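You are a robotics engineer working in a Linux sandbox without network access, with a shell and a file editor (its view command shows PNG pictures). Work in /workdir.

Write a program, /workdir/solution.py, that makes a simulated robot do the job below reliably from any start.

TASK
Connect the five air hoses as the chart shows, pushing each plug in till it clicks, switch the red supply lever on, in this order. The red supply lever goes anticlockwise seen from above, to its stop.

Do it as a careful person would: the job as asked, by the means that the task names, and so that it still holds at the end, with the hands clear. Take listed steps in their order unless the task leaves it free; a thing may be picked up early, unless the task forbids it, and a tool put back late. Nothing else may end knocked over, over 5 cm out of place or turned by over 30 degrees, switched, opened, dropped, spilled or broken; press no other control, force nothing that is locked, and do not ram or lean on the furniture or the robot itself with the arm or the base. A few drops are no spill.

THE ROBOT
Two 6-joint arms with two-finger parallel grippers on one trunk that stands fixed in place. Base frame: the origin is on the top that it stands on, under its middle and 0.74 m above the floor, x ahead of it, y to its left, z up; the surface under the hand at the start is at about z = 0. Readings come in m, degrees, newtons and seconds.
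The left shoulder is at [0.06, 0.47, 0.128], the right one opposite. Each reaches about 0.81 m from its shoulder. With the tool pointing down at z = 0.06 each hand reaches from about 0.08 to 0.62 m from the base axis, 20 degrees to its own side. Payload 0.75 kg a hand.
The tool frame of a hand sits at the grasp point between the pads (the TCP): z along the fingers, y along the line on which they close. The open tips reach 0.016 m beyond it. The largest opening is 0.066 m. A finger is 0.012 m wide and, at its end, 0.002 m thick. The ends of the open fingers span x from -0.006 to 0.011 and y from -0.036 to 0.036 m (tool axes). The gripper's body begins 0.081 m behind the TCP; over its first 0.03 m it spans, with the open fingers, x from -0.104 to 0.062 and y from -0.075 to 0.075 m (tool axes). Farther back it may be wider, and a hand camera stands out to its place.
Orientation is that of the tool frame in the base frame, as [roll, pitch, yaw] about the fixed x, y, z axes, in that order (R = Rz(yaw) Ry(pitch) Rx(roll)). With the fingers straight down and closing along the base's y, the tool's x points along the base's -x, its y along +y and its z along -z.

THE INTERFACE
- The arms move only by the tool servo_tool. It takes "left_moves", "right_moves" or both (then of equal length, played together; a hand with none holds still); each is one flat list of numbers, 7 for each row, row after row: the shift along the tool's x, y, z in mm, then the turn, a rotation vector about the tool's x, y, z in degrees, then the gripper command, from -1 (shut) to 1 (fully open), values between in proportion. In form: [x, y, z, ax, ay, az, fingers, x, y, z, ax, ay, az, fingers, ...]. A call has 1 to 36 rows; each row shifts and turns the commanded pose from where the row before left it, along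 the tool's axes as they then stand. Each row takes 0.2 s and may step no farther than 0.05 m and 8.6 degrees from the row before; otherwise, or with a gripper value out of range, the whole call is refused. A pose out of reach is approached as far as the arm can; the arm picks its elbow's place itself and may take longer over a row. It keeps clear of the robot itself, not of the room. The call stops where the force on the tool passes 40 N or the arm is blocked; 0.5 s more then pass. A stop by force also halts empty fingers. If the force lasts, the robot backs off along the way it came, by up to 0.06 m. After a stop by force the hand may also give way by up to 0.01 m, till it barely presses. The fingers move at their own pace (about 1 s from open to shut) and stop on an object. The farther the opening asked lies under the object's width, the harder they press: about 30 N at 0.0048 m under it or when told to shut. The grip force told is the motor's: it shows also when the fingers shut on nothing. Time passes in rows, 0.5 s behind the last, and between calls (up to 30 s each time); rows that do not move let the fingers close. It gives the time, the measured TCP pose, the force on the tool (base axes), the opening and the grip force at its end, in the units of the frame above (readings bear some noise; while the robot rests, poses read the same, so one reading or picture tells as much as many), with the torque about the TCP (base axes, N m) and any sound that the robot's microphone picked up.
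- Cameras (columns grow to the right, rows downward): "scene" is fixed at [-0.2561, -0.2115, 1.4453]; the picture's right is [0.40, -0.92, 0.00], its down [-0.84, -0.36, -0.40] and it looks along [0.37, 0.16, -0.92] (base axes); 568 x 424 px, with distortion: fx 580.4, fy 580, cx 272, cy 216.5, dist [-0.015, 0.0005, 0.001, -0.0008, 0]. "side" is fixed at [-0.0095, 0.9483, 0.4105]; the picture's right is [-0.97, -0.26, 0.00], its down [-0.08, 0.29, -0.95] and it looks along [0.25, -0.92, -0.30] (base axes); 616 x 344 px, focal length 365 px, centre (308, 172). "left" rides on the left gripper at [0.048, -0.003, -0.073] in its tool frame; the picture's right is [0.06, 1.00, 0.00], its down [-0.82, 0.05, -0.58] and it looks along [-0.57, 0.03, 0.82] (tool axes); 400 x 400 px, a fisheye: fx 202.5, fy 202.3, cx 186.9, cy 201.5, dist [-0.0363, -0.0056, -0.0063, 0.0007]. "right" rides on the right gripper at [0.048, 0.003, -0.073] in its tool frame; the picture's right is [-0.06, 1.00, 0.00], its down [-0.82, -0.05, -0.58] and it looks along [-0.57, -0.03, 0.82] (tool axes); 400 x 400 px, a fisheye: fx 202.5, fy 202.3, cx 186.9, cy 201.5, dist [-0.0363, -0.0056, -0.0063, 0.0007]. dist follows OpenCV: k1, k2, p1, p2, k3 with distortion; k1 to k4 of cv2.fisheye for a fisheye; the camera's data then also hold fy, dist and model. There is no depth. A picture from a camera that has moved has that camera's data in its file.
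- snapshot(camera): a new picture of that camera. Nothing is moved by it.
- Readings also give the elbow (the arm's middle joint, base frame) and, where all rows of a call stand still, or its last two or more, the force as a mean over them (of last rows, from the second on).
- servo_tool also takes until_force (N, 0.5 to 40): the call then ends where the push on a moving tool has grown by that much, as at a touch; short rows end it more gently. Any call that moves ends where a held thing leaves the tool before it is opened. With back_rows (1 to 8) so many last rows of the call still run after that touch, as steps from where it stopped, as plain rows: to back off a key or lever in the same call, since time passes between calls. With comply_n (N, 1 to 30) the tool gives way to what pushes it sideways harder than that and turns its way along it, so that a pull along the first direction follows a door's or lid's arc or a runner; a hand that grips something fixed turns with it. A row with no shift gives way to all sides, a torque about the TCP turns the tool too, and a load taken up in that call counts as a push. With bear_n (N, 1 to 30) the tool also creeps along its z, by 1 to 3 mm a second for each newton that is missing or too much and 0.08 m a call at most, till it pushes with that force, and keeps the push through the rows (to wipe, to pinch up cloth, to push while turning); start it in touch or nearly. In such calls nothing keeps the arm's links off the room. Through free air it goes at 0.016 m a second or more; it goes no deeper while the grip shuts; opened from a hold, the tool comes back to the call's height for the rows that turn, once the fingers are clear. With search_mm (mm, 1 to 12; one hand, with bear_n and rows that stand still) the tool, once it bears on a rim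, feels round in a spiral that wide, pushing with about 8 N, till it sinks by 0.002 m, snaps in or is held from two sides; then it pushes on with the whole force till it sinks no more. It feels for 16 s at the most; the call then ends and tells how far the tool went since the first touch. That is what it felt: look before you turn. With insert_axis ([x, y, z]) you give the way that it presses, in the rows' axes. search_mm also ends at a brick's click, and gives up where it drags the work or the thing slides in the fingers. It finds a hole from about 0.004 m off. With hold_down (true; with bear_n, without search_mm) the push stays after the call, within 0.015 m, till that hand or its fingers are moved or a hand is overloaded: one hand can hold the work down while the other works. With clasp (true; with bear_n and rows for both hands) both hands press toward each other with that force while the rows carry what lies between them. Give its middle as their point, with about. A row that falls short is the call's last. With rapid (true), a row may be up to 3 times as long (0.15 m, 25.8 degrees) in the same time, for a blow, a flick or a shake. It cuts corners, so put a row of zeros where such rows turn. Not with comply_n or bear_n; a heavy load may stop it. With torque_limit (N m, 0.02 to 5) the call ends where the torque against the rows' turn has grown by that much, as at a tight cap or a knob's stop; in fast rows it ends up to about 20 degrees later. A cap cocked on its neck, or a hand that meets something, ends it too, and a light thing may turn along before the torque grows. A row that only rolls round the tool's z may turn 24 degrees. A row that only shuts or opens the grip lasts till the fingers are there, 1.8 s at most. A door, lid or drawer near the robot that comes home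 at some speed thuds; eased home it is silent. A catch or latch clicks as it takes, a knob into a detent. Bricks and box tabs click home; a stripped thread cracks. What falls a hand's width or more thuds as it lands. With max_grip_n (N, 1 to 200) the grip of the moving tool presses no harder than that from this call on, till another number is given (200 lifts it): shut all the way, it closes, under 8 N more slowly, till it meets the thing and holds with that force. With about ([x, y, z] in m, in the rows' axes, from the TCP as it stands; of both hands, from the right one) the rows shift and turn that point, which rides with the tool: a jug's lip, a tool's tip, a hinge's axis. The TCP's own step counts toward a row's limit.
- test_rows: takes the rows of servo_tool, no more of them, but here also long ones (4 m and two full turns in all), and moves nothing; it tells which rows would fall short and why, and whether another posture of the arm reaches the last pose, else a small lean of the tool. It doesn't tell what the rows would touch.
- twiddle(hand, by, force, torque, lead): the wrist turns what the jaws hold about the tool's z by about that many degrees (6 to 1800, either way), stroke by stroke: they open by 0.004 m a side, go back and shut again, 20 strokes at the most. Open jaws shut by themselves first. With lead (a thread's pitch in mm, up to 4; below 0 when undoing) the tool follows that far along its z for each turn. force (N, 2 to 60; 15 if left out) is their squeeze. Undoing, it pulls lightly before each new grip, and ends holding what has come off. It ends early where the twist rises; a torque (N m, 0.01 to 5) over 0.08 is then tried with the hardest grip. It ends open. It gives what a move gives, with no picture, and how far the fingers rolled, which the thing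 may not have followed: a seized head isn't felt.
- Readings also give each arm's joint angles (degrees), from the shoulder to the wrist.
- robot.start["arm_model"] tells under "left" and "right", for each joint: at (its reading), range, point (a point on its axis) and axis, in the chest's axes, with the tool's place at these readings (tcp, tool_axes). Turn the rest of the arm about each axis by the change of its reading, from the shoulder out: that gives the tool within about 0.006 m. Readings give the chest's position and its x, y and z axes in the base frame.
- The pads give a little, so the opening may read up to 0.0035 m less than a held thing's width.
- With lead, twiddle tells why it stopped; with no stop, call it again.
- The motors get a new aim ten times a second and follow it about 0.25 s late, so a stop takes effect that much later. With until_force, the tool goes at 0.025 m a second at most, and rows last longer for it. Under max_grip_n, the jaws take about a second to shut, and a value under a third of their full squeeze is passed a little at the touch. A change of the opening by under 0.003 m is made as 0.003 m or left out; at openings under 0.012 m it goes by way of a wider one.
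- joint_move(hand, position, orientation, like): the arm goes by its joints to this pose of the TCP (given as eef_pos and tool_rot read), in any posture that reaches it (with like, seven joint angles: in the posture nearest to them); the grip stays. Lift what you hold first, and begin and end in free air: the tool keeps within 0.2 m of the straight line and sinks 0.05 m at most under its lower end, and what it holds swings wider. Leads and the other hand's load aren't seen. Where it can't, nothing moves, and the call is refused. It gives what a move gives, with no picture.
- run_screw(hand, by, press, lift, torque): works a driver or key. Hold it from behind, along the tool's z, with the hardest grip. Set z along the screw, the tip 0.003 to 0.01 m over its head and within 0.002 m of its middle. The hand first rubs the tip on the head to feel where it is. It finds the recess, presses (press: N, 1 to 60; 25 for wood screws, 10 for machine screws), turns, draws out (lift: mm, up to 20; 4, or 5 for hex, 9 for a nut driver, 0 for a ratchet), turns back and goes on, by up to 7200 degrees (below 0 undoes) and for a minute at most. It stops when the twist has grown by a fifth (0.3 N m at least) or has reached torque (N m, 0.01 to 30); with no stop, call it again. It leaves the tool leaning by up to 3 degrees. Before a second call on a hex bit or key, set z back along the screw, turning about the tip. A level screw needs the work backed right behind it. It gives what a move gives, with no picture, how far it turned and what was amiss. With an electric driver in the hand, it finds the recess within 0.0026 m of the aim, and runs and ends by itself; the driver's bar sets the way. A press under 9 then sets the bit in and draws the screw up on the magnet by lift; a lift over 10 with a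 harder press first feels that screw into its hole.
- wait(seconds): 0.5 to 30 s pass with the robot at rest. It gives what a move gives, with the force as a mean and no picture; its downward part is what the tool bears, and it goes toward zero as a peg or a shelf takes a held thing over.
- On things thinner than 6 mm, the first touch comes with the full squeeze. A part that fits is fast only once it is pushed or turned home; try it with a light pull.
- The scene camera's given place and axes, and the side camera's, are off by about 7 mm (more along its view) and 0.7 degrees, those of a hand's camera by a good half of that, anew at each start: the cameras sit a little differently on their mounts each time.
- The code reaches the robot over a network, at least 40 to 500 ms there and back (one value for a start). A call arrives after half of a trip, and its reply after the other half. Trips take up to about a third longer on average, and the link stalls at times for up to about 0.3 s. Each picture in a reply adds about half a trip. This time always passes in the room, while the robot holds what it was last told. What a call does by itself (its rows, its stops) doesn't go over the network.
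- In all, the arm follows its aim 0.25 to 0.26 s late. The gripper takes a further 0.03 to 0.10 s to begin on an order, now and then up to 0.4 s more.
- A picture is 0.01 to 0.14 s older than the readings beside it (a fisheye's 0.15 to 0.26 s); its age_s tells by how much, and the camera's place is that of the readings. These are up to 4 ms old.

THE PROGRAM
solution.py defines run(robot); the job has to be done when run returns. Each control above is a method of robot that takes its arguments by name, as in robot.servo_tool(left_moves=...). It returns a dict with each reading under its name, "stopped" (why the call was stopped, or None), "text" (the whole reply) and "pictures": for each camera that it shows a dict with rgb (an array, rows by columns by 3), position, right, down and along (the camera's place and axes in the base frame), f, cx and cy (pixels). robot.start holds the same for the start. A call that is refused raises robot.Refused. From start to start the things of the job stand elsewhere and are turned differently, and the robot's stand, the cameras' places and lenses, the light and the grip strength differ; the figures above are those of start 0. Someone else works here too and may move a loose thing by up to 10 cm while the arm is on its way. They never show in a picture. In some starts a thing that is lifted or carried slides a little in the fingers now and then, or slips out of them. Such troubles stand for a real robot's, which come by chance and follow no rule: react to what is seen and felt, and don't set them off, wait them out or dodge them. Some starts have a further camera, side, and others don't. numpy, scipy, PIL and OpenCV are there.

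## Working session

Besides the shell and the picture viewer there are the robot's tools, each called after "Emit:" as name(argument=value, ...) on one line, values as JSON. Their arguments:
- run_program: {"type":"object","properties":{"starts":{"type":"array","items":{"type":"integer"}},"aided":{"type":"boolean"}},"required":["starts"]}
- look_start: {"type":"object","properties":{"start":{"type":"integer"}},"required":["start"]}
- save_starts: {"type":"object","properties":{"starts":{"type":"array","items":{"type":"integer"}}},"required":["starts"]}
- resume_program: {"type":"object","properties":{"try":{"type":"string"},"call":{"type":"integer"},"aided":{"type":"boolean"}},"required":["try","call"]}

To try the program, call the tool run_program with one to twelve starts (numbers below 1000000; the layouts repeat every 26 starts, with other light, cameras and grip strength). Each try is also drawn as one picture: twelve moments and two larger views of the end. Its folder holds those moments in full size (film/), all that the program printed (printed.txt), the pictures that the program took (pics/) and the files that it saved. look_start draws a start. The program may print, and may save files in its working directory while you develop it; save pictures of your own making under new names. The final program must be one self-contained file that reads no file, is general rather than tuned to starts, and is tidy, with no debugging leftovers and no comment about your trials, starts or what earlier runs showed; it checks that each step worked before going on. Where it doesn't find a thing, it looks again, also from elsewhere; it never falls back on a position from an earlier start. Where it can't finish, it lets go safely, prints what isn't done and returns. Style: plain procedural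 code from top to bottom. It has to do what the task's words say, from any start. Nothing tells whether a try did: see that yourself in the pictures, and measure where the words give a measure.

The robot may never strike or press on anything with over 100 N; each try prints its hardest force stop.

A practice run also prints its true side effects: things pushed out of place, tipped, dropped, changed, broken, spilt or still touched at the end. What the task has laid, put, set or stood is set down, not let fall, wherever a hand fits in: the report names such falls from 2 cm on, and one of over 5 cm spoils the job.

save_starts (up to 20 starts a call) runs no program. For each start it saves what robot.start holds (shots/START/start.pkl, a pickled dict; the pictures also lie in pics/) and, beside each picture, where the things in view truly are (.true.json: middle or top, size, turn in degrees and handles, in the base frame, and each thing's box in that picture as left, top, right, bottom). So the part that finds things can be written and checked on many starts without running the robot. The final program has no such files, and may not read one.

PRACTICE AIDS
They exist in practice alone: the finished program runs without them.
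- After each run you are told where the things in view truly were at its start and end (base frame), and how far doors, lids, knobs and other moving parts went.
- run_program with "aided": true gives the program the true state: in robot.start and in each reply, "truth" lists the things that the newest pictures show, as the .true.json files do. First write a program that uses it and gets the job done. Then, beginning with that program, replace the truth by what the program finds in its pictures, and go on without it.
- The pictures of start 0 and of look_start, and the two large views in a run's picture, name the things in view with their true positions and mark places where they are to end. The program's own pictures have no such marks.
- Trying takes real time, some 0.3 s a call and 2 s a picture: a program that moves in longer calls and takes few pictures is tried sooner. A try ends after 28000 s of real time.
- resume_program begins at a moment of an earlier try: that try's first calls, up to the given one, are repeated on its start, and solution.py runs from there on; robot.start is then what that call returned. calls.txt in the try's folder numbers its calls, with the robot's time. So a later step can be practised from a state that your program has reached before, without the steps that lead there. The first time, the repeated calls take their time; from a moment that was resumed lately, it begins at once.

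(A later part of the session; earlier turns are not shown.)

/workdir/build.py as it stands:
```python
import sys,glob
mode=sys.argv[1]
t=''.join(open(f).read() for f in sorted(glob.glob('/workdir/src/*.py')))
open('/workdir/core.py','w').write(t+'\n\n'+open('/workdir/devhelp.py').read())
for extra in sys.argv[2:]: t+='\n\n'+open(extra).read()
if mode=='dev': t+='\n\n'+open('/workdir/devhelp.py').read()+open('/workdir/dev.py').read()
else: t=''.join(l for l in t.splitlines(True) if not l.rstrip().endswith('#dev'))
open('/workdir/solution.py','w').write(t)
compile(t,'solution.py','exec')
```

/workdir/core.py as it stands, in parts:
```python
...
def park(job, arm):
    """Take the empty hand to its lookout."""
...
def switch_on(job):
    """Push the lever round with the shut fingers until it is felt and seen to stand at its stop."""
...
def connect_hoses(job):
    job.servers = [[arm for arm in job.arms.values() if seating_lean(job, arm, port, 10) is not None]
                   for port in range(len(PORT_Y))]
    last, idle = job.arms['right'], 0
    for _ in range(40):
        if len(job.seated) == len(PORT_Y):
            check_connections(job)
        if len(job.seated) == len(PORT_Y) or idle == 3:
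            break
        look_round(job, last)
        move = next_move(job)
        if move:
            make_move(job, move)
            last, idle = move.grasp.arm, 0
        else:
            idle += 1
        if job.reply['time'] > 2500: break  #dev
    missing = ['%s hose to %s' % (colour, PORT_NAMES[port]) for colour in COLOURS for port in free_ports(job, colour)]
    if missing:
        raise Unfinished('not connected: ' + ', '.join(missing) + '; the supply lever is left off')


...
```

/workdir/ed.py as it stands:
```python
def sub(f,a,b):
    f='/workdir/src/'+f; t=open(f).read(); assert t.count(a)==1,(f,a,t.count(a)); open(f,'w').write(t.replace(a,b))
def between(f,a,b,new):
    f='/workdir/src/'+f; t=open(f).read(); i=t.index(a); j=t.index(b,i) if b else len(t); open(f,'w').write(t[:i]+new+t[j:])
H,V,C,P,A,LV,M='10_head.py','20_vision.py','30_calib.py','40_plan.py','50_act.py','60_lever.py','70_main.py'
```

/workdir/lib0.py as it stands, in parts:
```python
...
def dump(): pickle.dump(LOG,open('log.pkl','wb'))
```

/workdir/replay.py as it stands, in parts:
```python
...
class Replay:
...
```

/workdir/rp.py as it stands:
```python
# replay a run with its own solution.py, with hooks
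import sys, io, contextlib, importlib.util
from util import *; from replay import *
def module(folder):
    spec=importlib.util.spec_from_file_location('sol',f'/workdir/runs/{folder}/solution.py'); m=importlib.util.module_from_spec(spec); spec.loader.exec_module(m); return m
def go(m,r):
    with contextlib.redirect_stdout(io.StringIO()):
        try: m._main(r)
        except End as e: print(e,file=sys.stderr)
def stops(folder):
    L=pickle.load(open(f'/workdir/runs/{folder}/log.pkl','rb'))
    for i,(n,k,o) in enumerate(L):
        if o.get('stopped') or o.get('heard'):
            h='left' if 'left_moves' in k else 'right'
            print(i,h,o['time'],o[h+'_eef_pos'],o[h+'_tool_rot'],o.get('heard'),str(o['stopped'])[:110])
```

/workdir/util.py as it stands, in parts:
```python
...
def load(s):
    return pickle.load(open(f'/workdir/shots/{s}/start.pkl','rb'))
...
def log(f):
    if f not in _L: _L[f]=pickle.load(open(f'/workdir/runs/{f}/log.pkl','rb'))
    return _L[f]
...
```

```bash
cd /workdir && mkdir -p states && cat > state.py <<'EOF'
# python3 state.py folder N : job state at the first look_round/switch_on/check at or after call N
from rp import *
import copy
f,N=sys.argv[1],int(sys.argv[2]); m=module(f); r=Replay(f)
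def wrap(name):
    orig=getattr(m,name)
    def hook(job,*a):
        if r.i>=N:
            j=copy.copy(job); j.robot=None; j.views=[]; j.scene=None; j.plugs=[]; j.sightings=[]
            j.phantoms=[m.Record(colour=p.colour,place=p.place) for p in j.phantoms]
            j.failures=[m.Record(angles=g.angles,plug=m.Record(colour=g.plug.colour,place=g.plug.place)) for g in j.failures]
            t=r.log[r.i][2]['time'] if 'time' in r.log[r.i][2] else None
            pickle.dump(j,open('states/%s_%d.pkl'%(f,r.i),'wb')); print(f,name,'call',r.i,'time',t,job.seated,file=sys.stderr); raise End('')
        return orig(job,*a)
    setattr(m,name,hook)
for n in ('look_round','switch_on','check_connections'):
    if hasattr(m,n): wrap(n)
go(m,r)
EOF
cat > exp_resume.py <<'EOF'
def run(robot):
    import glob, pickle
    jobs = [pickle.load(open(f, 'rb')) for f in glob.glob('/workdir/states/*.pkl')]
    job = min(jobs, key=lambda j: abs(j.reply['time'] - robot.start['time']) + 100 * np.abs(np.array(j.reply['left_eef_pos']) - robot.start['left_eef_pos']).sum())
    print('resumed', job.reply['time'], robot.start['time'])
    job.robot, job.snags, job.t0 = robot, getattr(job, 'snags', []), robot.start['time']
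    try:
        connect_hoses(job)
        switch_on(job)
        print('All five hoses are connected and the supply is on.')
    except Unfinished as reason:
        print('Not done:', reason)
    for arm in job.arms.values():
        park(job, arm)
EOF
python3 - <<'EOF'
from ed import *
sub(M,"job.reply['time'] > 2500","job.reply['time'] > (job.t0 + 500 if hasattr(job, 't0') else 2200)")
EOF
python3 build.py dev exp_resume.py; python3 state.py 016_start0 525 & python3 state.py 016_start2 455; wait; python3 state.py 016_start12 725 & python3 state.py 016_start12 415; wait; sed -n '534,540p' runs/016_start0/calls.txt | cut -c1-100
```

```text
534 724.8 s servo_tool
535 725.8 s servo_tool
536 727.0 s servo_tool
537 730.6 s servo_tool
538 730.7 s snapshot
539 734.3 s servo_tool
540 735.1 s joint_move016_start2 look_round call 457 time 622.5 {1: 'green', 2: 'green', 8: 'red', 6: 'red', 0: 'yellow', 9: 'black', 7: 'black', 4: 'yellow', 5: 'blue'}

016_start0 look_round call 536 time 727.0 {2: 'green', 9: 'black', 8: 'red', 1: 'green', 6: 'red', 7: 'black', 0: 'yellow', 5: 'blue', 4: 'yellow'}

016_start12 look_round call 424 time 676.8 {1: 'green', 0: 'yellow', 2: 'green', 5: 'blue', 3: 'blue', 4: 'yellow'}

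016_start12 switch_on call 729 time 1154.7 {1: 'green', 0: 'yellow', 2: 'green', 5: 'blue', 3: 'blue', 4: 'yellow', 7: 'black', 9: 'black', 6: 'red', 8: 'red'}
```

Emit:
resume_program(try="016_start0", call=536, aided=true)

```text
start 0: the program ran to its end; ended at 942 s after 108 calls; force stops 2, the hardest at 45 N; side effects: none; picture: runs/018_start0/film.png
truly, at the start (base frame, m): green air hose middle [0.302, 0.149, 0.003]; green hose plug middle [0.281, 0.33, 0.008], turned 100.0 degrees; green hose plug middle [0.316, -0.033, 0.008], turned -90.0 degrees; blue air hose middle [0.259, -0.111, 0.007]; blue hose plug middle [0.277, 0.071, 0.008], turned 177.0 degrees; blue hose plug middle [0.215, -0.289, 0.008], turned -14.0 degrees; yellow air hose middle [0.125, 0.202, 0.003]; yellow hose plug middle [0.167, 0.38, 0.008], turned 33.0 degrees; yellow hose plug middle [0.083, 0.023, 0.008], turned 47.0 degrees; red air hose middle [0.266, 0.301, 0.003]; red hose plug middle [0.271, 0.484, 0.008], turned 57.0 degrees; red hose plug middle [0.261, 0.119, 0.008], turned 42.0 degrees; black air hose middle [0.265, -0.135, 0.003]; black hose plug middle [0.25, 0.046, 0.008], turned 128.0 degrees; black hose plug middle [0.284, -0.315, 0.008], turned 79.0 degrees; red supply lever middle [0.419, 0.155, 0.09], turned to 0.0 degrees (shut 0.0, open 90.0)
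truly, at the end (base frame, m): green air hose middle [0.264, 0.234, 0.024]; green hose plug middle [0.362, 0.264, 0.045], turned -82.0 degrees; green hose plug middle [0.362, 0.194, 0.045], turned -90.0 degrees; blue air hose middle [0.29, -0.025, 0.023]; blue hose plug middle [0.352, 0.026, 0.008], turned 140.0 degrees; blue hose plug middle [0.362, 0.027, 0.045], turned 90.0 degrees; yellow air hose middle [0.284, 0.195, 0.035]; yellow hose plug middle [0.362, 0.309, 0.045], turned -110.0 degrees; yellow hose plug middle [0.362, 0.074, 0.045], turned 90.0 degrees; red air hose middle [0.275, -0.052, 0.022]; red hose plug middle [0.361, -0.019, 0.045], turned -95.0 degrees; red hose plug middle [0.362, -0.139, 0.045], turned 82.0 degrees; black air hose middle [0.288, -0.134, 0.027]; black hose plug middle [0.359, -0.066, 0.045], turned -88.0 degrees; black hose plug middle [0.362, -0.253, 0.045], turned -88.0 degrees; red supply lever middle [0.419, 0.155, 0.09], turned to 0.0 degrees (shut 0.0, open 90.0)
truly, parts that move: red supply lever turns from 0 (shut) to 90 (open) degrees: 0 at the start, 0 to 0 on the way, 0 at the end
seated 0 notseated 0 stops 4 | Not done: not connected: blue hose to SUPPLY P2; the supply lever is left off | cpu 13 wall 330 calls 109
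```

Emit:
resume_program(try="016_start2", call=457, aided=true)

```text
start 2: the program ran to its end; ended at 679 s after 30 calls; force stops 0; side effects: none; picture: runs/019_start2/film.png
truly, at the start (base frame, m): green air hose middle [0.301, 0.303, 0.003]; green hose plug middle [0.348, 0.479, 0.008], turned 151.0 degrees; green hose plug middle [0.274, 0.122, 0.008], turned 1.0 degrees; blue air hose middle [0.23, -0.152, 0.003]; blue hose plug middle [0.277, 0.025, 0.008], turned 52.0 degrees; blue hose plug middle [0.182, -0.329, 0.008], turned 22.0 degrees; yellow air hose middle [0.058, 0.147, 0.003]; yellow hose plug middle [0.042, 0.329, 0.008], turned 52.0 degrees; yellow hose plug middle [0.074, -0.035, 0.008], turned 65.0 degrees; red air hose middle [0.247, 0.218, 0.003]; red hose plug middle [0.293, 0.396, 0.008], turned 49.0 degrees; red hose plug middle [0.206, 0.04, 0.008], turned 20.0 degrees; black air hose middle [0.267, -0.282, 0.003]; black hose plug middle [0.267, -0.099, 0.008], turned 95.0 degrees; black hose plug middle [0.265, -0.465, 0.008], turned 37.0 degrees; red supply lever middle [0.369, 0.155, 0.09], turned to 0.0 degrees (shut 0.0, open 90.0)
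truly, at the end (base frame, m): green air hose middle [0.213, 0.232, 0.024]; green hose plug middle [0.312, 0.264, 0.045], turned -74.0 degrees; green hose plug middle [0.312, 0.194, 0.045], turned 137.0 degrees; blue air hose middle [0.224, 0.077, 0.016]; blue hose plug middle [0.301, 0.039, 0.008], turned 51.0 degrees; blue hose plug middle [0.312, 0.027, 0.045], turned -94.0 degrees; yellow air hose middle [0.233, 0.193, 0.035]; yellow hose plug middle [0.312, 0.309, 0.045], turned 91.0 degrees; yellow hose plug middle [0.312, 0.074, 0.045], turned 90.0 degrees; red air hose middle [0.222, -0.068, 0.02]; red hose plug middle [0.312, -0.019, 0.045], turned -109.0 degrees; red hose plug middle [0.312, -0.139, 0.045], turned -50.0 degrees; black air hose middle [0.224, -0.155, 0.027]; black hose plug middle [0.312, -0.066, 0.045], turned -88.0 degrees; black hose plug middle [0.312, -0.253, 0.045], turned 88.0 degrees; red supply lever middle [0.369, 0.155, 0.09], turned to 0.0 degrees (shut 0.0, open 90.0)
truly, parts that move: red supply lever turns from 0 (shut) to 90 (open) degrees: 0 at the start, 0 to 0 on the way, 0 at the end
seated 0 notseated 0 stops 0 | Not done: not connected: blue hose to SUPPLY P2; the supply lever is left off | cpu 3 wall 62 calls 31
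```

```bash
cd /workdir; wc -l src/*.py; cat runs/018_start0/dev.txt | tail -60; echo ------; cat runs/019_start2/dev.txt | tail -40
```

```text
  356 src/10_head.py
  395 src/20_vision.py
  156 src/30_calib.py
  294 src/40_plan.py
  468 src/50_act.py
   60 src/60_lever.py
   40 src/70_main.py
 1769 total
resumed 727.0 727.0
   [pic 4 right]
   [pic 7 right]
   [pic 8 left]
   [pic 10 left]
  look 4 blu(0.32,0.01,75)
   [pic 12 left]
  closer blue [0.325 0.007] cost -0.5 -> (array([0.325, 0.007]), 80)
749 right blue [0.325 0.007] [81.  0. 10.] 0.038 grasp 1.8 cost 8.7 -> ('TUG', array([ 0.313, -0.052]), array([-0.08,  0.13])) 
   STOPPED right 763.6 stopped in row 5 (right hand): the force on the tool passed its limit at 40 N (the readings are from
   [pic 21 right]
   [pic 24 right]
   [pic 25 left]
   [pic 27 left]
  look 4 blu(0.33,0.01,70)
   [pic 29 left]
  closer blue [0.328 0.007] cost -1.2 -> (array([0.328, 0.008]), 80)
784 right blue [0.328 0.008] [70.  0.  0.] 0.038 grasp 4.4 cost 10.0 -> ('TUG', array([ 0.316, -0.05 ]), array([-0.12,  0.1 ])) 
   STOPPED right 798.6 stopped in row 5 (right hand): the force on the tool passed its limit at 45 N (the readings are from
   [pic 38 right]
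   [pic 41 right]
   [pic 42 left]
  look 3 blu(0.33,0.01,-108)
   [pic 44 left]
  closer blue [0.325 0.008] cost -0.4 -> (array([0.328, 0.007]), 75)
814 right blue [0.328 0.007] [ 69. -12.  10.] 0.031 grasp 6.2 cost 11.7 -> ('TUG', array([ 0.312, -0.052]), array([-0.08,  0.13])) 
   pinch 0.0 5.7 [ 0.1 -4.5 16. ]
   [pic 56 right]
   [pic 59 right]
   [pic 60 left]
  look 3 blu(0.34,-0.00,59)
   [pic 62 left]
  closer blue [ 0.342 -0.005] cost 25.7 -> (array([ 0.344, -0.005]), 65)
850 right blue [ 0.344 -0.005] [41.  0. 10.] 0.038 grasp 2.3 cost 8.9 -> ('TUG', array([ 0.291, -0.089]), array([-0.12,  0.1 ])) PINNED
   pinch 3.0 0.5 [-2.2 -9.   7.1]
   STOPPED right 873.7 stopped in row 17 (right hand): the arm was blocked; the commanded pose is now the measured one
   [pic 74 right]
   [pic 77 right]
   [pic 78 left]
   [pic 80 left]
  look 4 blu(0.35,-0.00,47)
890 right blue [ 0.345 -0.004] [36.  0. 10.] 0.031 grasp 3.1 cost 6.4 -> ('TUG', array([ 0.288, -0.06 ]), array([-0.08,  0.13])) PINNED
   pinch 3.0 0.8 [ 0.4 -0.3  9.2]
   STOPPED right 911.9 stopped in row 14 (right hand): the force on the tool changed by as much as was asked; the commanded
   [pic 92 right]
   [pic 95 right]
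   [pic 96 left]
  look 3 blu(0.35,0.02,50)
   [pic 98 right]
   [pic 101 right]
   [pic 102 left]
  look 3 blu(0.35,0.02,49)
   [pic 104 right]
   [pic 107 right]
   [pic 108 left]
  look 3 blu(0.35,0.02,47)
Not done: not connected: blue hose to SUPPLY P2; the supply lever is left off
------
resumed 622.5 622.5
   [pic 2 right]
   [pic 5 right]
   [pic 6 left]
   [pic 8 left]
  look 4 blu(0.30,0.05,-55)
   [pic 12 right]
   [pic 15 right]
   [pic 16 left]
   [pic 18 left]
  look 4 blu(0.30,0.05,-59)
   [pic 22 right]
   [pic 25 right]
   [pic 26 left]
   [pic 28 left]
  look 4 blu(0.30,0.05,-59)
Not done: not connected: blue hose to SUPPLY P2; the supply lever is left off
```

```bash
cd /workdir; cat src/10_head.py src/20_vision.py
```

```text
"""Connect five air hoses as the chart shows, then switch the supply lever on.

Each hand first calibrates its joints and its camera on the ports, the plugs and its own
fingertips. Then, plug by plug: look, pick the plug from above, bring its stem onto the port's
axis by the hand camera, and push straight until it clicks. The lever comes last.
Lengths are in metres and angles in degrees; poses are true ones in the base frame.
"""
from itertools import permutations, product
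from types import SimpleNamespace as Record

import cv2
import numpy as np
from scipy.optimize import least_squares, minimize
from scipy.spatial.transform import Rotation

HANDS = ('left', 'right')
SIDE = {'left': 1, 'right': -1}

# Hue and saturation of the coloured hoses against the grey bench.
TINTS = {'green': (135, 0.53), 'blue': (218, 0.68), 'yellow': (45, 0.75), 'red': (1, 0.69)}
COLOURS = ('green', 'blue', 'yellow', 'red', 'black')

# The rail, measured from the point under the lever's pivot: x away from the robot, y to its left.
PORT_NAMES = ('START 2', 'START 1', 'SUPPLY P1', 'SUPPLY P2', 'MAIN 14', 'MAIN 1', 'MAIN 4', 'MAIN 2',
              'CYLINDER A', 'CYLINDER B')
PORT_X, PORT_Z = -0.052, 0.045
PORT_Y = (0.1400, 0.0950, 0.0255, -0.0240, -0.0945, -0.1405, -0.1865, -0.2325, -0.3060, -0.4205)
PORT_DEPTH = 0.0156
MAIN_VALVE = ((-0.042, -0.256, 0.016), (0.018, -0.072, 0.074))
RAIL_BOXES = (((-0.047, -0.545, 0.0), (0.030, 0.230, 0.015)),
              ((-0.042, -0.490, 0.0), (0.020, 0.165, 0.075)),
              ((-0.052, -0.431, 0.035), (-0.040, 0.150, 0.055)),
              ((-0.010, -0.046, 0.070), (0.010, 0.010, 0.099)),
              ((-0.020, 0.103, 0.070), (0.010, 0.133, 0.085)))
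LEVER_Z, LEVER_LENGTH = 0.091, 0.044
CHART_FOOT_X, CHART_SLOPE = 0.075, 58

# A plug, along its axis from the middle of its hexagonal body.
BODY_HALF, BODY_RADIUS, LYING_Z = 0.0125, 0.009, 0.008
STEM_TIP, STEM_RADIUS, COLLAR_END, COLLAR_RADIUS = 0.0281, 0.0029, -0.0205, 0.0043
HOSE_LENGTH, BEND_RADIUS = 0.31, 0.03

# The room, and the heights at which the hands move.
WALL_Y, LANE_X, LOOP_X = -0.572, PORT_X - 0.20, PORT_X - 0.15
TIP_GAP, CARRY_Z, HOVER_Z, CRUISE_Z = 0.002, 0.058, 0.075, 0.15
LOOKOUT_PITCH = -18
BENCH_CORNER, LITTER_STEP = np.array([-0.1, -0.7]), 0.003
UP = np.array([0.0, 0.0, 1.0])

# The hand, in the tool frame.
FULL_OPENING, FINGER_TIP_Z = 0.066, 0.016
FINGER_CORNERS = np.array([[0.009, -0.033, 0.016], [0.009, 0.033, 0.016]])
FINGER_ENDS = np.array([[x, y, FINGER_TIP_Z] for x in (-0.004, 0.009) for y in (-0.0102, 0.0102)])
GRIP_X = 0.002
JOINTS = [0, 1, 3, 4, 5, 6]
JOINT_STIFFNESS = np.array([70.0, 300.0, 330.0, 78.0, 130.0, 10.0])
UPPER_ARM, FOREARM, ELBOW_OFFSET, WRIST_TO_TCP = 0.306, 0.3, 11.2, 0.2
MAX_STRETCH, MAX_WRIST_TURN, MAX_WRIST_BEND = 0.578, 169, 121
HAND_CORE = np.array([[0, -0.04, -0.085], [0, 0.04, -0.085], [0.01, 0, -0.116], [0, 0, -0.017]])
BASE_CLEARANCE = 0.152


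class Unfinished(Exception):
    """The job cannot be carried on."""


# ---------------------------------------------------------------- geometry

def unit(v):
    return v / np.linalg.norm(v, axis=-1, keepdims=True)


def wrapped(angle):
    return (angle + 180) % 360 - 180


def heading(yaw):
    return np.array([np.cos(np.radians(yaw)), np.sin(np.radians(yaw)), 0.0])


def bearing(v):
    return np.degrees(np.arctan2(v[1], v[0]))


def turn(vector):
    """Rotation matrix of a rotation vector given in radians."""
    return cv2.Rodrigues(np.asarray(vector, float))[0]


def turn_vector(matrix):
    return Rotation.from_matrix(matrix).as_rotvec()


def attitude(yaw, lean=0.0, pitch=0.0):
    """Axes whose x has this heading, rolled about x by lean and raised by pitch."""
    yaw, lean, pitch = np.radians([yaw, lean, pitch])
    return turn([0, 0, yaw]) @ turn([lean, 0, 0]) @ turn([0, -pitch, 0])


def tool_axes(angles):
    """The tool pointing down, its camera looking along the heading."""
    return attitude(*angles) * [-1, 1, -1]


def tool_angles(axes, near):
    """The angles of a tool with these axes, the heading within half a turn of that of near."""
    yaw, lean, pitch = Rotation.from_matrix(axes * [-1, 1, -1]).as_euler('ZXY', degrees=True)
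    return np.array([near[0] + wrapped(yaw - near[0]), lean, -pitch])


def from_rail(rail, points):
    return np.asarray(points) @ attitude(rail[2]).T + [rail[0], rail[1], 0]


def to_rail(rail, points):
    return (np.asarray(points) - [rail[0], rail[1], 0]) @ attitude(rail[2])


def port_place(rail, port):
    return from_rail(rail, [PORT_X, PORT_Y[port], PORT_Z])


def corners(box):
    return np.array([[box[i][0], box[j][1], box[k][2]] for i in (0, 1) for j in (0, 1) for k in (0, 1)])


def ring(x, radius, count=12, phase=0.0):
    """Points of a circle round the x axis."""
    a = np.radians(phase) + np.arange(count) * 2 * np.pi / count
    return np.c_[np.full(count, x), radius * np.cos(a), radius * np.sin(a)]


# ---------------------------------------------------------------- cameras

def camera_axes(cam):
    return np.array([cam['right'], cam['down'], cam['along']])


def project(cam, points):
    local = (np.asarray(points, float) - cam['position']) @ camera_axes(cam).T
    x, y, z = local[..., 0], local[..., 1], local[..., 2]
    k, r = cam.get('dist', np.zeros(5)), np.hypot(x, y) + 1e-12
    if cam.get('model') == 'fisheye':
        t = np.arctan2(r, z)
        s = t * np.polyval([k[3], k[2], k[1], k[0], 1], t * t) / r
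    else:
        t = r / np.maximum(z, 1e-3)
        s = t * np.polyval([k[4], k[1], k[0], 1], t * t) / r
    return np.stack([cam['f'] * x * s + cam['cx'], cam.get('fy', cam['f']) * y * s + cam['cy']], -1)


def pixels_per_metre(cam, point):
    return cam['f'] / np.linalg.norm(point - cam['position'])


def sample(cam, image, points):
    """The image's values where a grid of points is seen."""
    uv = project(cam, points).astype(np.float32)
    return cv2.remap(image, uv[..., 0], uv[..., 1], cv2.INTER_LINEAR)


def outline(cam, points):
    """Convex outline of these points in the picture."""
    uv = project(cam, points)
    return uv[cv2.convexHull(uv.astype(np.float32), returnPoints=False)[:, 0]]


def outside(polygon, pixels):
    """How far the pixels lie outside a convex outline; negative inside."""
    along = unit(np.roll(polygon, -1, 0) - polygon + 1e-9)
    normals = np.c_[along[:, 1], -along[:, 0]]
    return (pixels @ normals.T - (polygon * normals).sum(1)).max(-1)


# ---------------------------------------------------------------- the arms

def forward(arm, q):
    """Place, axes and Jacobian of the tool at these joint angles (radians)."""
    axes, shift, joint_points, joint_axes = np.eye(3), np.zeros(3), [], []
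    for axis, point, change in zip(arm.joint_axes, arm.joint_points, q - arm.model_q):
        joint_points.append(axes @ point + shift)
        joint_axes.append(axes @ axis)
        step = turn(axis * change)
        shift = axes @ (point - step @ point) + shift
        axes = axes @ step
    place = axes @ arm.model_place + shift
    jacobian = np.hstack([np.cross(joint_axes, place - np.array(joint_points)), joint_axes]).T
    return place, axes @ arm.model_axes, jacobian


def inverse(arm, place, axes, q):
    for _ in range(12):
        at, now, jacobian = forward(arm, q)
        error = np.r_[place - at, turn_vector(axes @ now.T)]
        if np.abs(error).max() < 2e-5:
            break
        step = np.linalg.solve(jacobian.T @ jacobian + 1e-5 * np.eye(6), jacobian.T @ error)
        q = q + step / max(1.0, np.abs(step).max() / 0.5)
    return q


def elbow_rise(wrist):
    """How far the line from the shoulder to the elbow tilts from upright toward the wrist, in radians."""
    stretch = np.linalg.norm(wrist)
    folded = (UPPER_ARM ** 2 + stretch ** 2 - FOREARM ** 2) / (2 * UPPER_ARM * stretch)
    return np.arccos(wrist[2] / stretch) - np.arccos(min(folded, 1.0))


def cramped(arm, place, axes):
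    """Whether the hand would come too near the arm's base, or the folded arm lean back against the wall."""
    wrist = place - WRIST_TO_TCP * axes[:, 2] - arm.shoulder
    outward, core = heading(bearing(wrist)), place + HAND_CORE @ axes.T - arm.shoulder
    upper_arm = (UPPER_ARM * np.sin(elbow_rise(wrist) - np.radians(ELBOW_OFFSET)) - 0.02) * outward[1]
    return (min(np.hypot(*wrist[:2]) + 0.015, np.hypot(core[:, 0], core[:, 1]).min()) < BASE_CLEARANCE
            or arm.shoulder[1] + upper_arm - 0.025 * abs(outward[0]) < WALL_Y)


def reach_left(arm, place, angles):
    """How much farther the arm could stretch at this pose; below zero where it cannot get there."""
    axes = tool_axes(angles)
    wrist = place - WRIST_TO_TCP * axes[:, 2] - arm.shoulder
    azimuth, rise = bearing(wrist), elbow_rise(wrist)
    forearm = unit(wrist - UPPER_ARM * (np.sin(rise) * heading(azimuth) + np.cos(rise) * UP)) @ axes
    roll = angles[0] - azimuth + wrapped(bearing(forearm * [-1, -1, 1]) - angles[0] + azimuth)
    if (abs(roll) > MAX_WRIST_TURN or np.degrees(np.arccos(forearm[2])) > MAX_WRIST_BEND or abs(azimuth) > 140
            or cramped(arm, place, axes)):
        return -1.0
    return MAX_STRETCH - np.linalg.norm(wrist)


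def within_reach(arm, place, angles):
    """The place, shifted toward the shoulder or away from it as far as the arm needs."""
    axes = tool_axes(angles)
    wrist = place - WRIST_TO_TCP * axes[:, 2] - arm.shoulder
    outward = heading(bearing(wrist))
    place = place + min(np.sqrt((MAX_STRETCH - 0.005) ** 2 - wrist[2] ** 2) - np.hypot(*wrist[:2]), 0) * outward
    shifted = (place + shift * outward for shift in np.arange(0, 0.25, 0.005))
    return next((at for at in shifted if not cramped(arm, at, axes)), place)


def read_pose(reply, hand):
    axes = Rotation.from_euler('xyz', reply[hand + '_tool_rot'], degrees=True).as_matrix()
    return np.array(reply[hand + '_eef_pos']), axes


def take_readings(job, reply):
    job.reply = reply
    for arm in job.arms.values():
        rough = np.radians(reply[arm.hand + '_joint angles'])[JOINTS]
        arm.q = inverse(arm, *read_pose(reply, arm.hand), rough)
        arm.force = np.array(reply[arm.hand + '_ft_force'])
        arm.width = reply[arm.hand + '_gripper_width']


def make_arm(start, hand):
    """errors: joint offsets, then the camera's shift and turn on its mount."""
    model, chest, cam = start['arm_model'][hand], np.array(start['chest position']), start['pictures'][hand]
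    place, axes = read_pose(start, hand)
    model_axes = Rotation.from_matrix(np.array(model['tool_axes']).T).as_matrix()
    mount_axes = Rotation.from_matrix(camera_axes(cam) @ axes).as_matrix()
    return Record(hand=hand, side=SIDE[hand], model_q=np.radians(model['at'])[JOINTS],
                  joint_axes=unit(np.array(model['axis'])[JOINTS]),
                  joint_points=np.array(model['point'])[JOINTS] + chest,
                  shoulder=np.array(model['point'][1]) + chest,
                  model_place=np.array(model['tcp']) + chest, model_axes=model_axes,
                  mount_place=axes.T @ (cam['position'] - place), mount_axes=mount_axes,
                  errors=np.zeros(12), command=(place, axes), place=place, angles=np.zeros(3),
                  opening=FULL_OPENING, fingers=None, corner_pixels=None, adrift=False)


def tool_pose(arm):
    """Where the tool truly is, by the last readings."""
    return forward(arm, arm.q + arm.errors[:6])[:2]


def placed_camera(arm, cam, place, axes, errors):
    """The hand's camera as it truly stands on a tool with this pose."""
    right, down, along = turn(errors[9:]) @ arm.mount_axes @ axes.T
    position = place + axes @ (arm.mount_place + errors[6:9] @ arm.mount_axes)
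    return dict(cam, position=position, right=right, down=down, along=along, tool=(place, axes))


def true_camera(arm, cam, errors=None):
    errors = arm.errors if errors is None else errors
    return placed_camera(arm, cam, *forward(arm, cam['q'] + errors[:6])[:2], errors)


def snapshot(job, arm):
    cam = dict(job.robot.snapshot(camera=arm.hand)['pictures'][arm.hand], hand=arm.hand)
    axes = Rotation.from_matrix(camera_axes(cam).T @ arm.mount_axes).as_matrix()
    cam['q'] = inverse(arm, cam['position'] - axes @ arm.mount_place, axes, arm.q)
    cam['image'] = balanced(cam['rgb'])
    cam['soft'] = cv2.GaussianBlur(np.sqrt(cam['image']), (0, 0), 0.8)
    return true_camera(arm, cam)


def play(job, arm, poses, **options):
    """Run the hand through these commanded poses, one row each. Tells whether it got through."""
    grip = float(np.clip(2 * arm.opening / FULL_OPENING - 1, -1, 1))
    for first in range(0, len(poses), 36):
        rows = []
        for place, axes in poses[first:first + 36]:
            rows += [*(arm.command[1].T @ (place - arm.command[0]) * 1000),
                     *np.degrees(turn_vector(arm.command[1].T @ axes)), grip]
            arm.command = (place, axes)
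        rows = [round(float(value), 4) for value in rows]
        take_readings(job, job.robot.servo_tool(**{arm.hand + '_moves': rows}, **options))
        job.heard += str(job.reply.get('heard', ''))
        if job.reply['stopped'] or 'out of reach' in job.reply['text']:
            print('   STOPPED', arm.hand, job.reply['time'], (job.reply['stopped'] or 'short ' + job.reply['text'].split('can: ')[1])[:100])  #dev
            arm.command, arm.adrift = read_pose(job.reply, arm.hand), True
            arm.place, arm.angles = tool_pose(arm)[0], tool_angles(tool_pose(arm)[1], arm.angles)
            return False
    return True


def steps_between(start, end, step, degrees=8.0):
    """Commanded poses from one (excluded) to another, none farther than a row may go."""
    vector = turn_vector(end[1] @ start[1].T)
    count = int(np.ceil(max(np.linalg.norm(end[0] - start[0]) / step,
                            np.degrees(np.linalg.norm(vector)) / degrees, 1e-6)))
    return [(start[0] + (end[0] - start[0]) * t, turn(vector * t) @ start[1])
            for t in np.arange(1, count + 1) / count]


def move(job, arm, *legs, rest=0, **options):
    """Take the tool along legs of (place, angles, metres a row), then keep still for rest rows."""
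    poses, q = [arm.command], arm.q + arm.errors[:6]
    for place, angles, step in legs:
        place, angles = np.array(place, float), np.array(angles, float)
        count = int(np.ceil(max(np.linalg.norm(place - arm.place) / step,
                                np.linalg.norm(angles - arm.angles) / 7.5, 1e-6)))
        for t in np.arange(1, count + 1) / count:
            at, axes = arm.place + (place - arm.place) * t, tool_axes(arm.angles + (angles - arm.angles) * t)
            q = inverse(arm, at, axes, q)
            true, read = forward(arm, q), forward(arm, q - arm.errors[:6])
            poses += steps_between(poses[-1], (at + read[0] - true[0], read[1] @ true[1].T @ axes), 0.049, 8.5)
        arm.place, arm.angles = place, angles
    return play(job, arm, poses[1:] + poses[-1:] * rest, **options)


def set_fingers(job, arm, opening):
    arm.opening = opening
< truncated lines 344-502 >
...[((0.0, 0.0), 0.040, 0.035), ((0.0, 0.0), 0.028, 0.09), ((-0.015, 0.0), 0.02, 0.3)]
    for arm in job.arms.values():
        posts += [(arm.shoulder[:2], 0.100, 0.012), (arm.shoulder[:2], 0.065, 0.16),
                  (arm.shoulder[:2] - [0.08, 0], 0.065, 0.09)]
    return posts


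def plug_edges(cam, place, axes):
    """Points on the edges of a plug that the camera sees, their normals in the picture, and which edge has which."""
    eye = (cam['position'] - place) @ axes
    rear, front = ring(-BODY_HALF, BODY_RADIUS, 6), ring(BODY_HALF, BODY_RADIUS, 6)
    facing = ring(0, 1, 6, 30) @ eye > 0.866 * BODY_RADIUS
    lines = [(rear[i], front[i]) for i in range(6) if facing[i] or facing[i - 1]]
    lines += [(front[i], front[(i + 1) % 6]) for i in range(6) if facing[i]]
    lines += [(rear[i], rear[(i + 1) % 6]) for i in range(6) if facing[i] or eye[0] < -BODY_HALF]
    on_body = len(lines)

    def rim(x, radius, angle):
        return ring(x, radius, 1, bearing(eye[1:]) + angle)[0]

    lines += [(rim(-BODY_HALF, 0.0045, a), rim(COLLAR_END, 0.004, a)) for a in (-95, 95)]
    lines += [(rim(-BODY_HALF, 0.0045, a), rim(-BODY_HALF, 0.0045, a + 45)) for a in (-45, 0)]
    lines += [(rim(COLLAR_END, 0.0027, -40), rim(COLLAR_END, 0.0027, 40))]
    on_collar = len(lines)
    lines += [(rim(BODY_HALF, STEM_RADIUS, a), rim(STEM_TIP - 0.001, STEM_RADIUS, a)) for a in (-90, 90)]
    lines += [(rim(STEM_TIP, 0.0026, -35), rim(STEM_TIP, 0.0026, 35))]
    counts = [int(np.linalg.norm(b - a) / 0.0015) + 2 for a, b in lines]
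    points = np.vstack([a + (b - a) * np.linspace(0.12, 0.88, count)[:, None] for (a, b), count in zip(lines, counts)])
    ways, edge = np.repeat([unit(b - a) for a, b in lines], counts, 0), np.repeat(range(len(lines)), counts)
    pixels = project(cam, place + points @ axes.T)
    collar = np.vstack([ring(-BODY_HALF, COLLAR_RADIUS), ring(COLLAR_END, COLLAR_RADIUS), ring(-0.03, 0.002)])
    clear_of_collar, clear_of_body = (outside(outline(cam, place + solid @ axes.T), pixels) > 1.5
                                      for solid in (collar, np.vstack([rear, front])))
    shown = np.where(edge < on_body, clear_of_collar, (edge < on_collar) | clear_of_body)
    if 'free' in cam:
        shown &= sample(cam, cam['free'], place + points[None] @ axes.T)[0] > 0.5
    along = unit(project(cam, place + (points + 0.001 * ways) @ axes.T) - pixels)
    return points[shown], along[shown, ::-1] * [1, -1], (edge[shown] == np.unique(edge[shown])[:, None]) * 1.0


def edge_score(image, pixels, normals, members, reach):
    """How well edges of the picture run through these pixels, for each set of them."""
    first, second = (cv2.remap(image, (pixels + side * reach * normals).astype(np.float32), None, cv2.INTER_LINEAR)
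                     for side in (-1, 1))
    counts = members.sum(1)
    contrast = np.linalg.norm(members @ (first - second), axis=-1) / counts
    return np.sqrt(contrast + 0.02) @ np.sqrt(counts) / np.sqrt(counts).sum()


def fit_plug(cam, pose_of, trials, shifts, steps, penalty):
    """Fit a plug's edges to a picture: (score, numbers). The first three numbers are the plug's place.

    Every trial is tried at all shifts; the best few are then refined by multiples of steps.
    """
    def edges_at(numbers):
        points, normals, members = plug_edges(cam, *pose_of(numbers))

        def score(trial, moved, reach):
            place, axes = pose_of(trial)
            pixels = project(cam, place + points @ axes.T + moved[:, None])
            return edge_score(cam['soft'], pixels, normals, members, reach) - penalty(trial)

        return score if len(points) > 20 else lambda trial, moved, reach: np.zeros(len(moved))

    starts, fits = [], []
    for trial in trials:
        scores = edges_at(trial)(trial, shifts, 1.5)
        starts.append((scores.max(), np.r_[trial[:3] + shifts[scores.argmax()], trial[3:]]))
    for _, start in sorted(starts, key=lambda pair: -pair[0])[:3]:
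        score, count = edges_at(start), len(steps)
        result = minimize(lambda by: -score(start + by @ steps, np.zeros((1, 3)), 1.0)[0], np.zeros(count),
                          method='Nelder-Mead', options=dict(initial_simplex=np.vstack([np.zeros(count), np.eye(count)]),
                                                             xatol=0.1, fatol=2e-4, maxfev=70 * count))
        fits.append((-result.fun, start + result.x @ steps))
    return max(fits, key=lambda pair: pair[0])


def arcs(lengths, bends):
    """Points on arcs that leave the origin along x: a row for each bend (radians a metre)."""
    length, bend = np.meshgrid(lengths, bends)
    return np.stack([length * np.sinc(bend * length / np.pi), bend * length ** 2 / 2, 0 * length], -1)


def hose_evidence(cam, seen, place, yaw):
    """How clearly a hose leaves a lying plug backward, straight or bent."""
    local = arcs(np.arange(0.005, 0.035, 0.002), np.arange(-30.0, 30.1, 2.5)) - [COLLAR_END, 0, 0.002]
    return max(sample(cam, seen, place + (local + [0, side, 0]) @ attitude(yaw + 180).T).mean(1).max()
               for side in (-0.002, 0, 0.002))


def trace_hose(cam, plug):
    """Follow the hose back from a lying plug as far as it is seen: records of length, place and heading."""
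    bends, sides = np.arange(-45.0, 45.1, 2.5), np.arange(-0.002, 0.0021, 0.001)
    ahead = arcs(np.arange(0.002, 0.031, 0.002), bends) + np.outer(sides, [0, 1, 0])[:, None, None]
    place, yaw, trace = plug.place + COLLAR_END * heading(plug.yaw) - 0.003 * UP, plug.yaw + 180, []
    for length in np.arange(0.01, 0.21, 0.01):
        points = place + ahead @ attitude(yaw).T
        cover = np.array([sample(cam, cam['maps'][plug.colour], layer).mean(1) for layer in points])
        side, bend = np.unravel_index((cover - np.abs(bends) / 600 - np.abs(sides)[:, None] * 20).argmax(), cover.shape)
        if cover[side, bend] < 0.35:
            break
        stretch = points[side, bend, None, :5]
        place, yaw = stretch[0, -1], yaw + np.degrees(bends[bend] * 0.01)
        under = [colour for colour in COLOURS if colour != plug.colour and (
            sample(cam, cam['maps'][colour], stretch) - sample(cam, cam['maps'][plug.colour], stretch)).max() > 0.5]
        trace.append(Record(colour=plug.colour, length=length, place=place, yaw=yaw + 180, cam=cam, under=under))
    return trace


def find_plugs(job, cam, colours=COLOURS):
    """The plugs that lie on the bench in a hand camera's picture, taken with open fingers."""
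    step, height = 0.0015, cam['position'][2]
    cam['free'] = free_view(job, cam)
    cam['maps'] = {colour: seen * cam['free'] for colour, seen in colour_maps(cam['image'], 0.024 * cam['f'] / height).items()}
    cam['things'] = np.minimum(sum(cam['maps'].values()), 1)
    span = (-min(1.4 * height, 0.5), min(1.4 * height, 0.5))
    grid = plane_grid([*cam['position'][:2], LYING_Z], [1, 0, 0], [0, 1, 0], span, span, step)
    on_bench = (to_rail(job.rail, grid)[..., 0] < 0.04) & (np.abs(grid[..., 1]) < 0.62) & (grid[..., 0] > -0.085)
    disc = cv2.getStructuringElement(cv2.MORPH_ELLIPSE, (11, 11)).astype(np.float32)
    plugs, every = [], sample(cam, cam['things'], grid)
    for colour in colours:
        seen = cam['maps'][colour]
        plan = (sample(cam, seen, grid) * on_bench).astype(np.float32)
        plan = np.maximum(plan, np.minimum(cv2.dilate(plan, disc[2:-2, 2:-2]), 0.5 * every))
        for spot in peaks(cv2.filter2D(plan, -1, disc / disc.sum()), 0.55, 0.02 / step):
            plug = examine_plug(cam, seen, colour, grid[spot])
            if plug and all(np.linalg.norm(plug.place - other.place) > 0.012 for other in plugs):
                plug.clutter, plug.hose = clutter_round(cam, plug), trace_hose(cam, plug)
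                plugs.append(plug)
    return plugs


def darker_than_bench(cam, place, yaw):
    """How many times lighter it is just outside a plug's outline than in it, nearly all round. Shadows fade instead."""
    body = np.vstack([ring(x, BODY_RADIUS, 6) for x in (-BODY_HALF, BODY_HALF)])
    border = outline(cam, place + body @ attitude(yaw).T)
    reach = max(1.5, 0.0015 * pixels_per_metre(cam, place))
    pixels = np.round(border.mean(0)).astype(int) + np.mgrid[-40:41, -40:41].reshape(2, -1).T
    pixels = pixels[((pixels >= 0) & (pixels < cam['free'].shape[::-1])).all(1)]
    gap, value = outside(border, pixels), cam['image'][pixels[:, 1], pixels[:, 0]].max(1)
    halo = (gap > reach) & (gap < 2 * reach)
    return np.percentile(value[halo], 25) / (np.percentile(value[gap < 0], 40) + 0.01)


def examine_plug(cam, seen, colour, spot):
    """The plug at a blob of its colour, or None where the blob is something else."""
    box = plane_grid(np.zeros(3), [1, 0, 0], [0, 1, 0], (-0.011, 0.0115), (-0.007, 0.0075), 0.002)
    yaws = sorted(range(0, 360, 10), key=lambda yaw: -sample(cam, seen, spot + box @ attitude(yaw).T).mean()
                  - 0.3 * hose_evidence(cam, seen, spot, yaw))
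    shifts = plane_grid(np.zeros(3), [1, 0, 0], [0, 1, 0], (-0.0078, 0.008), (-0.0078, 0.008), 0.0013).reshape(-1, 3)
    score, numbers = fit_plug(cam, lambda n: (n[:3], attitude(n[3])), [np.r_[spot, yaw] for yaw in yaws[:10]],
                              shifts, np.diag([0.0007, 0.0007, 0, 4.0])[[0, 1, 3]], lambda n: 0)
    place, yaw = numbers[:3], numbers[3]
    behind, before = hose_evidence(cam, seen, place, yaw), hose_evidence(cam, seen, place, yaw + 180)
    body = place + box @ attitude(yaw).T
    visible, filled = sample(cam, cam['free'], place + 1.3 * box @ attitude(yaw).T).mean(), sample(cam, seen, body).mean()
    covered = sample(cam, cam['things'], body).mean() - filled
    if score < 0.33 or visible < 0.6 or filled < 0.25 or filled + 0.5 * covered < 0.5:
        return None
    if colour == 'black' and (filled < 0.7 or darker_than_bench(cam, place, yaw) < 1.28):
        return None
    return Record(colour=colour, place=place, yaw=wrapped(yaw + (180 if before > behind + 0.2 else 0)), close=None,
                  dark=2, score=score, filled=filled, behind=behind, before=before,  #dev
                  doubt=max(0.3 - abs(behind - before), 0) * 2.5 + max(0.85 - visible, 0) * 2 + max(0.6 - filled, 0) * 2,
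                  pixel=project(cam, place), sharpness=pixels_per_metre(cam, place) * filled * visible ** 2,
                  plain=visible > 0.95 and filled > 0.8 and behind > before + 0.3)


NEAR_PLUG = plane_grid(np.zeros(3), [1, 0, 0], [0, 1, 0], (-0.03, 0.0305), (-0.04, 0.0405), 0.001)


def clutter_round(cam, plug):
    """What lies on NEAR_PLUG besides the plug itself: hoses count 1, other plugs 5."""
    x, y = NEAR_PLUG[..., 0], NEAR_PLUG[..., 1]
    grid = plug.place + NEAR_PLUG @ attitude(plug.yaw).T
    own = (np.abs(y) < BODY_RADIUS + 0.003) & (x < BODY_HALF + 0.004) | (np.abs(y) < 0.005)
    foreign = sample(cam, cam['things'] - cam['maps'][plug.colour], grid)
    clutter = np.where(own, foreign, sample(cam, cam['things'], grid - [0, 0, 0.004]))
    solid = cv2.morphologyEx((clutter > 0.5).astype(np.uint8), cv2.MORPH_OPEN, np.ones((8, 8)))
    return clutter + 4 * solid


def finger_points(opening, side):
    """Points on one finger's hull, in the tool frame."""
    return np.array([[0.0025 + front * min(0.0065 + 0.31 * up, 0.024),
                      side * (opening / 2 + outer * min(0.002 + 0.36 * up, 0.017)), FINGER_TIP_Z - up]
                     for up in (0, 0.008, 0.016, 0.026, 0.038, 0.05, 0.075) for front in (-1, 1) for outer in (0, 1)])


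def held_axes(numbers):
    """A held plug's axes in the tool frame. Its numbers: place, yaw, the tool's pitch that levels it, roll."""
    return (attitude(numbers[3], 0, -numbers[4]).T * [-1, 1, -1]).T @ attitude(0, numbers[5])


def see_held_plug(arm, cam, held):
    """Bring the plug's pose in the fingers up to date. Tells whether it is there, stem first."""
    on_tool, last = placed_camera(arm, cam, np.zeros(3), np.eye(3), arm.errors), held.numbers
    sight = unit(last[:3] - on_tool['position'])
    ways = np.eye(6)
    ways[0, :3], ways[2, :3] = np.cross([0, 1, 0], sight), sight
    shifts = np.array(list(product(np.arange(-12, 12.1, 0.8), (-1, -0.5, 0, 0.5, 1), (-3, 0, 3)))) @ ways[:3, :3] / 1000
    trials = [np.r_[last[0], 0, last[2], 0, last[4] + change, roll] for change in range(-18, 19, 6)
              for roll in ((0, -12, 12) if arm.width > 0.0157 else (30, -18, 18))]

    def surprise(n):
        return (((n[4] - last[4]) / 10) ** 2 + ((n[2] - last[2]) / 0.004) ** 2) / 100

    score, numbers = fit_plug(on_tool, lambda n: (n[:3], held_axes(n)), trials, shifts,
                              np.diag([0.0005, 0.0003, 0.0015, 1.0, 3.0, 5.0]) @ ways, surprise)
    place, axes = numbers[:3], held_axes(np.r_[numbers[:5], 0])
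    body = plane_grid(np.zeros(3), [1, 0, 0], [0, 1, 0], (-0.002, 0.008), (-0.004, 0.0045), 0.002)
    hose = plane_grid(np.zeros(3), [0, 1, 0], [1, 0, 0], (-0.002, 0.0025), (-0.0275, -0.024), 0.001)
    on_body, on_hose = (has_colour(sample(on_tool, cam['image'], place + grid @ axes.T), held.colour, glint).mean()
                        for grid, glint in ((body, 0.95), (hose, 0.5)))
    held.note = 'score %.2f body %.2f hose %.2f' % (score, on_body, on_hose)  #dev
    if score < 0.33 or on_body < 0.3 or on_hose < 0.2:
        return False
    held.numbers = numbers
    return True


def standing_out(job, cam, port):
    """How far the plug in this port stands out beyond its seat, or None where no such plug is there."""
    colour, axes = job.seated[port], attitude(job.rail[2])
    seat = port_place(job.rail, port) + (PORT_DEPTH - STEM_TIP) * axes[:, 0]
    shifts = plane_grid(np.zeros(3), axes[:, 0], axes[:, 1], (-0.013, 0.0031), (-0.004, 0.0041), 0.0008).reshape(-1, 3)
    steps = np.diag([0.0005, 0.0005, 0, 2.0, 6.0])[[0, 1, 3, 4]]
    score, numbers = fit_plug(cam, lambda n: (n[:3], attitude(n[3], n[4])),
                              [np.r_[seat, job.rail[2], roll] for roll in range(0, 60, 12)], shifts, steps, lambda n: 0)
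    body = plane_grid(np.zeros(3), [1, 0, 0], [0, 1, 0], (-0.007, 0.0075), (-0.004, 0.0045), 0.002)
    filled = has_colour(sample(cam, cam['image'], numbers[:3] + body @ axes.T), colour, 0.7).mean()
    standing_out.note = 'score %.2f filled %.2f side %.1f' % (score, filled, 1000 * (numbers[:3] - seat) @ axes[:, 1])  #dev
    return (seat - numbers[:3]) @ axes[:, 0] if score > 0.3 and filled > 0.4 else None


def has_colour(pixels, colour, glint):
    """Which pixels have this colour. Black may glint up to that share of the bench's lightness."""
    hue, saturation, value = cv2.split(cv2.cvtColor(pixels, cv2.COLOR_RGB2HSV))
    if colour == 'black':
        return (value < glint) & (saturation * value < 0.13)
    return (np.abs(wrapped(hue - TINTS[colour][0])) < 24) & (saturation > 0.2)


def tip_in_tool(held):
    return held.numbers[:3] + STEM_TIP * held_axes(held.numbers)[:, 0]


def stem_tip(held):
    place, axes = tool_pose(held.arm)
    return place + axes @ tip_in_tool(held)
```

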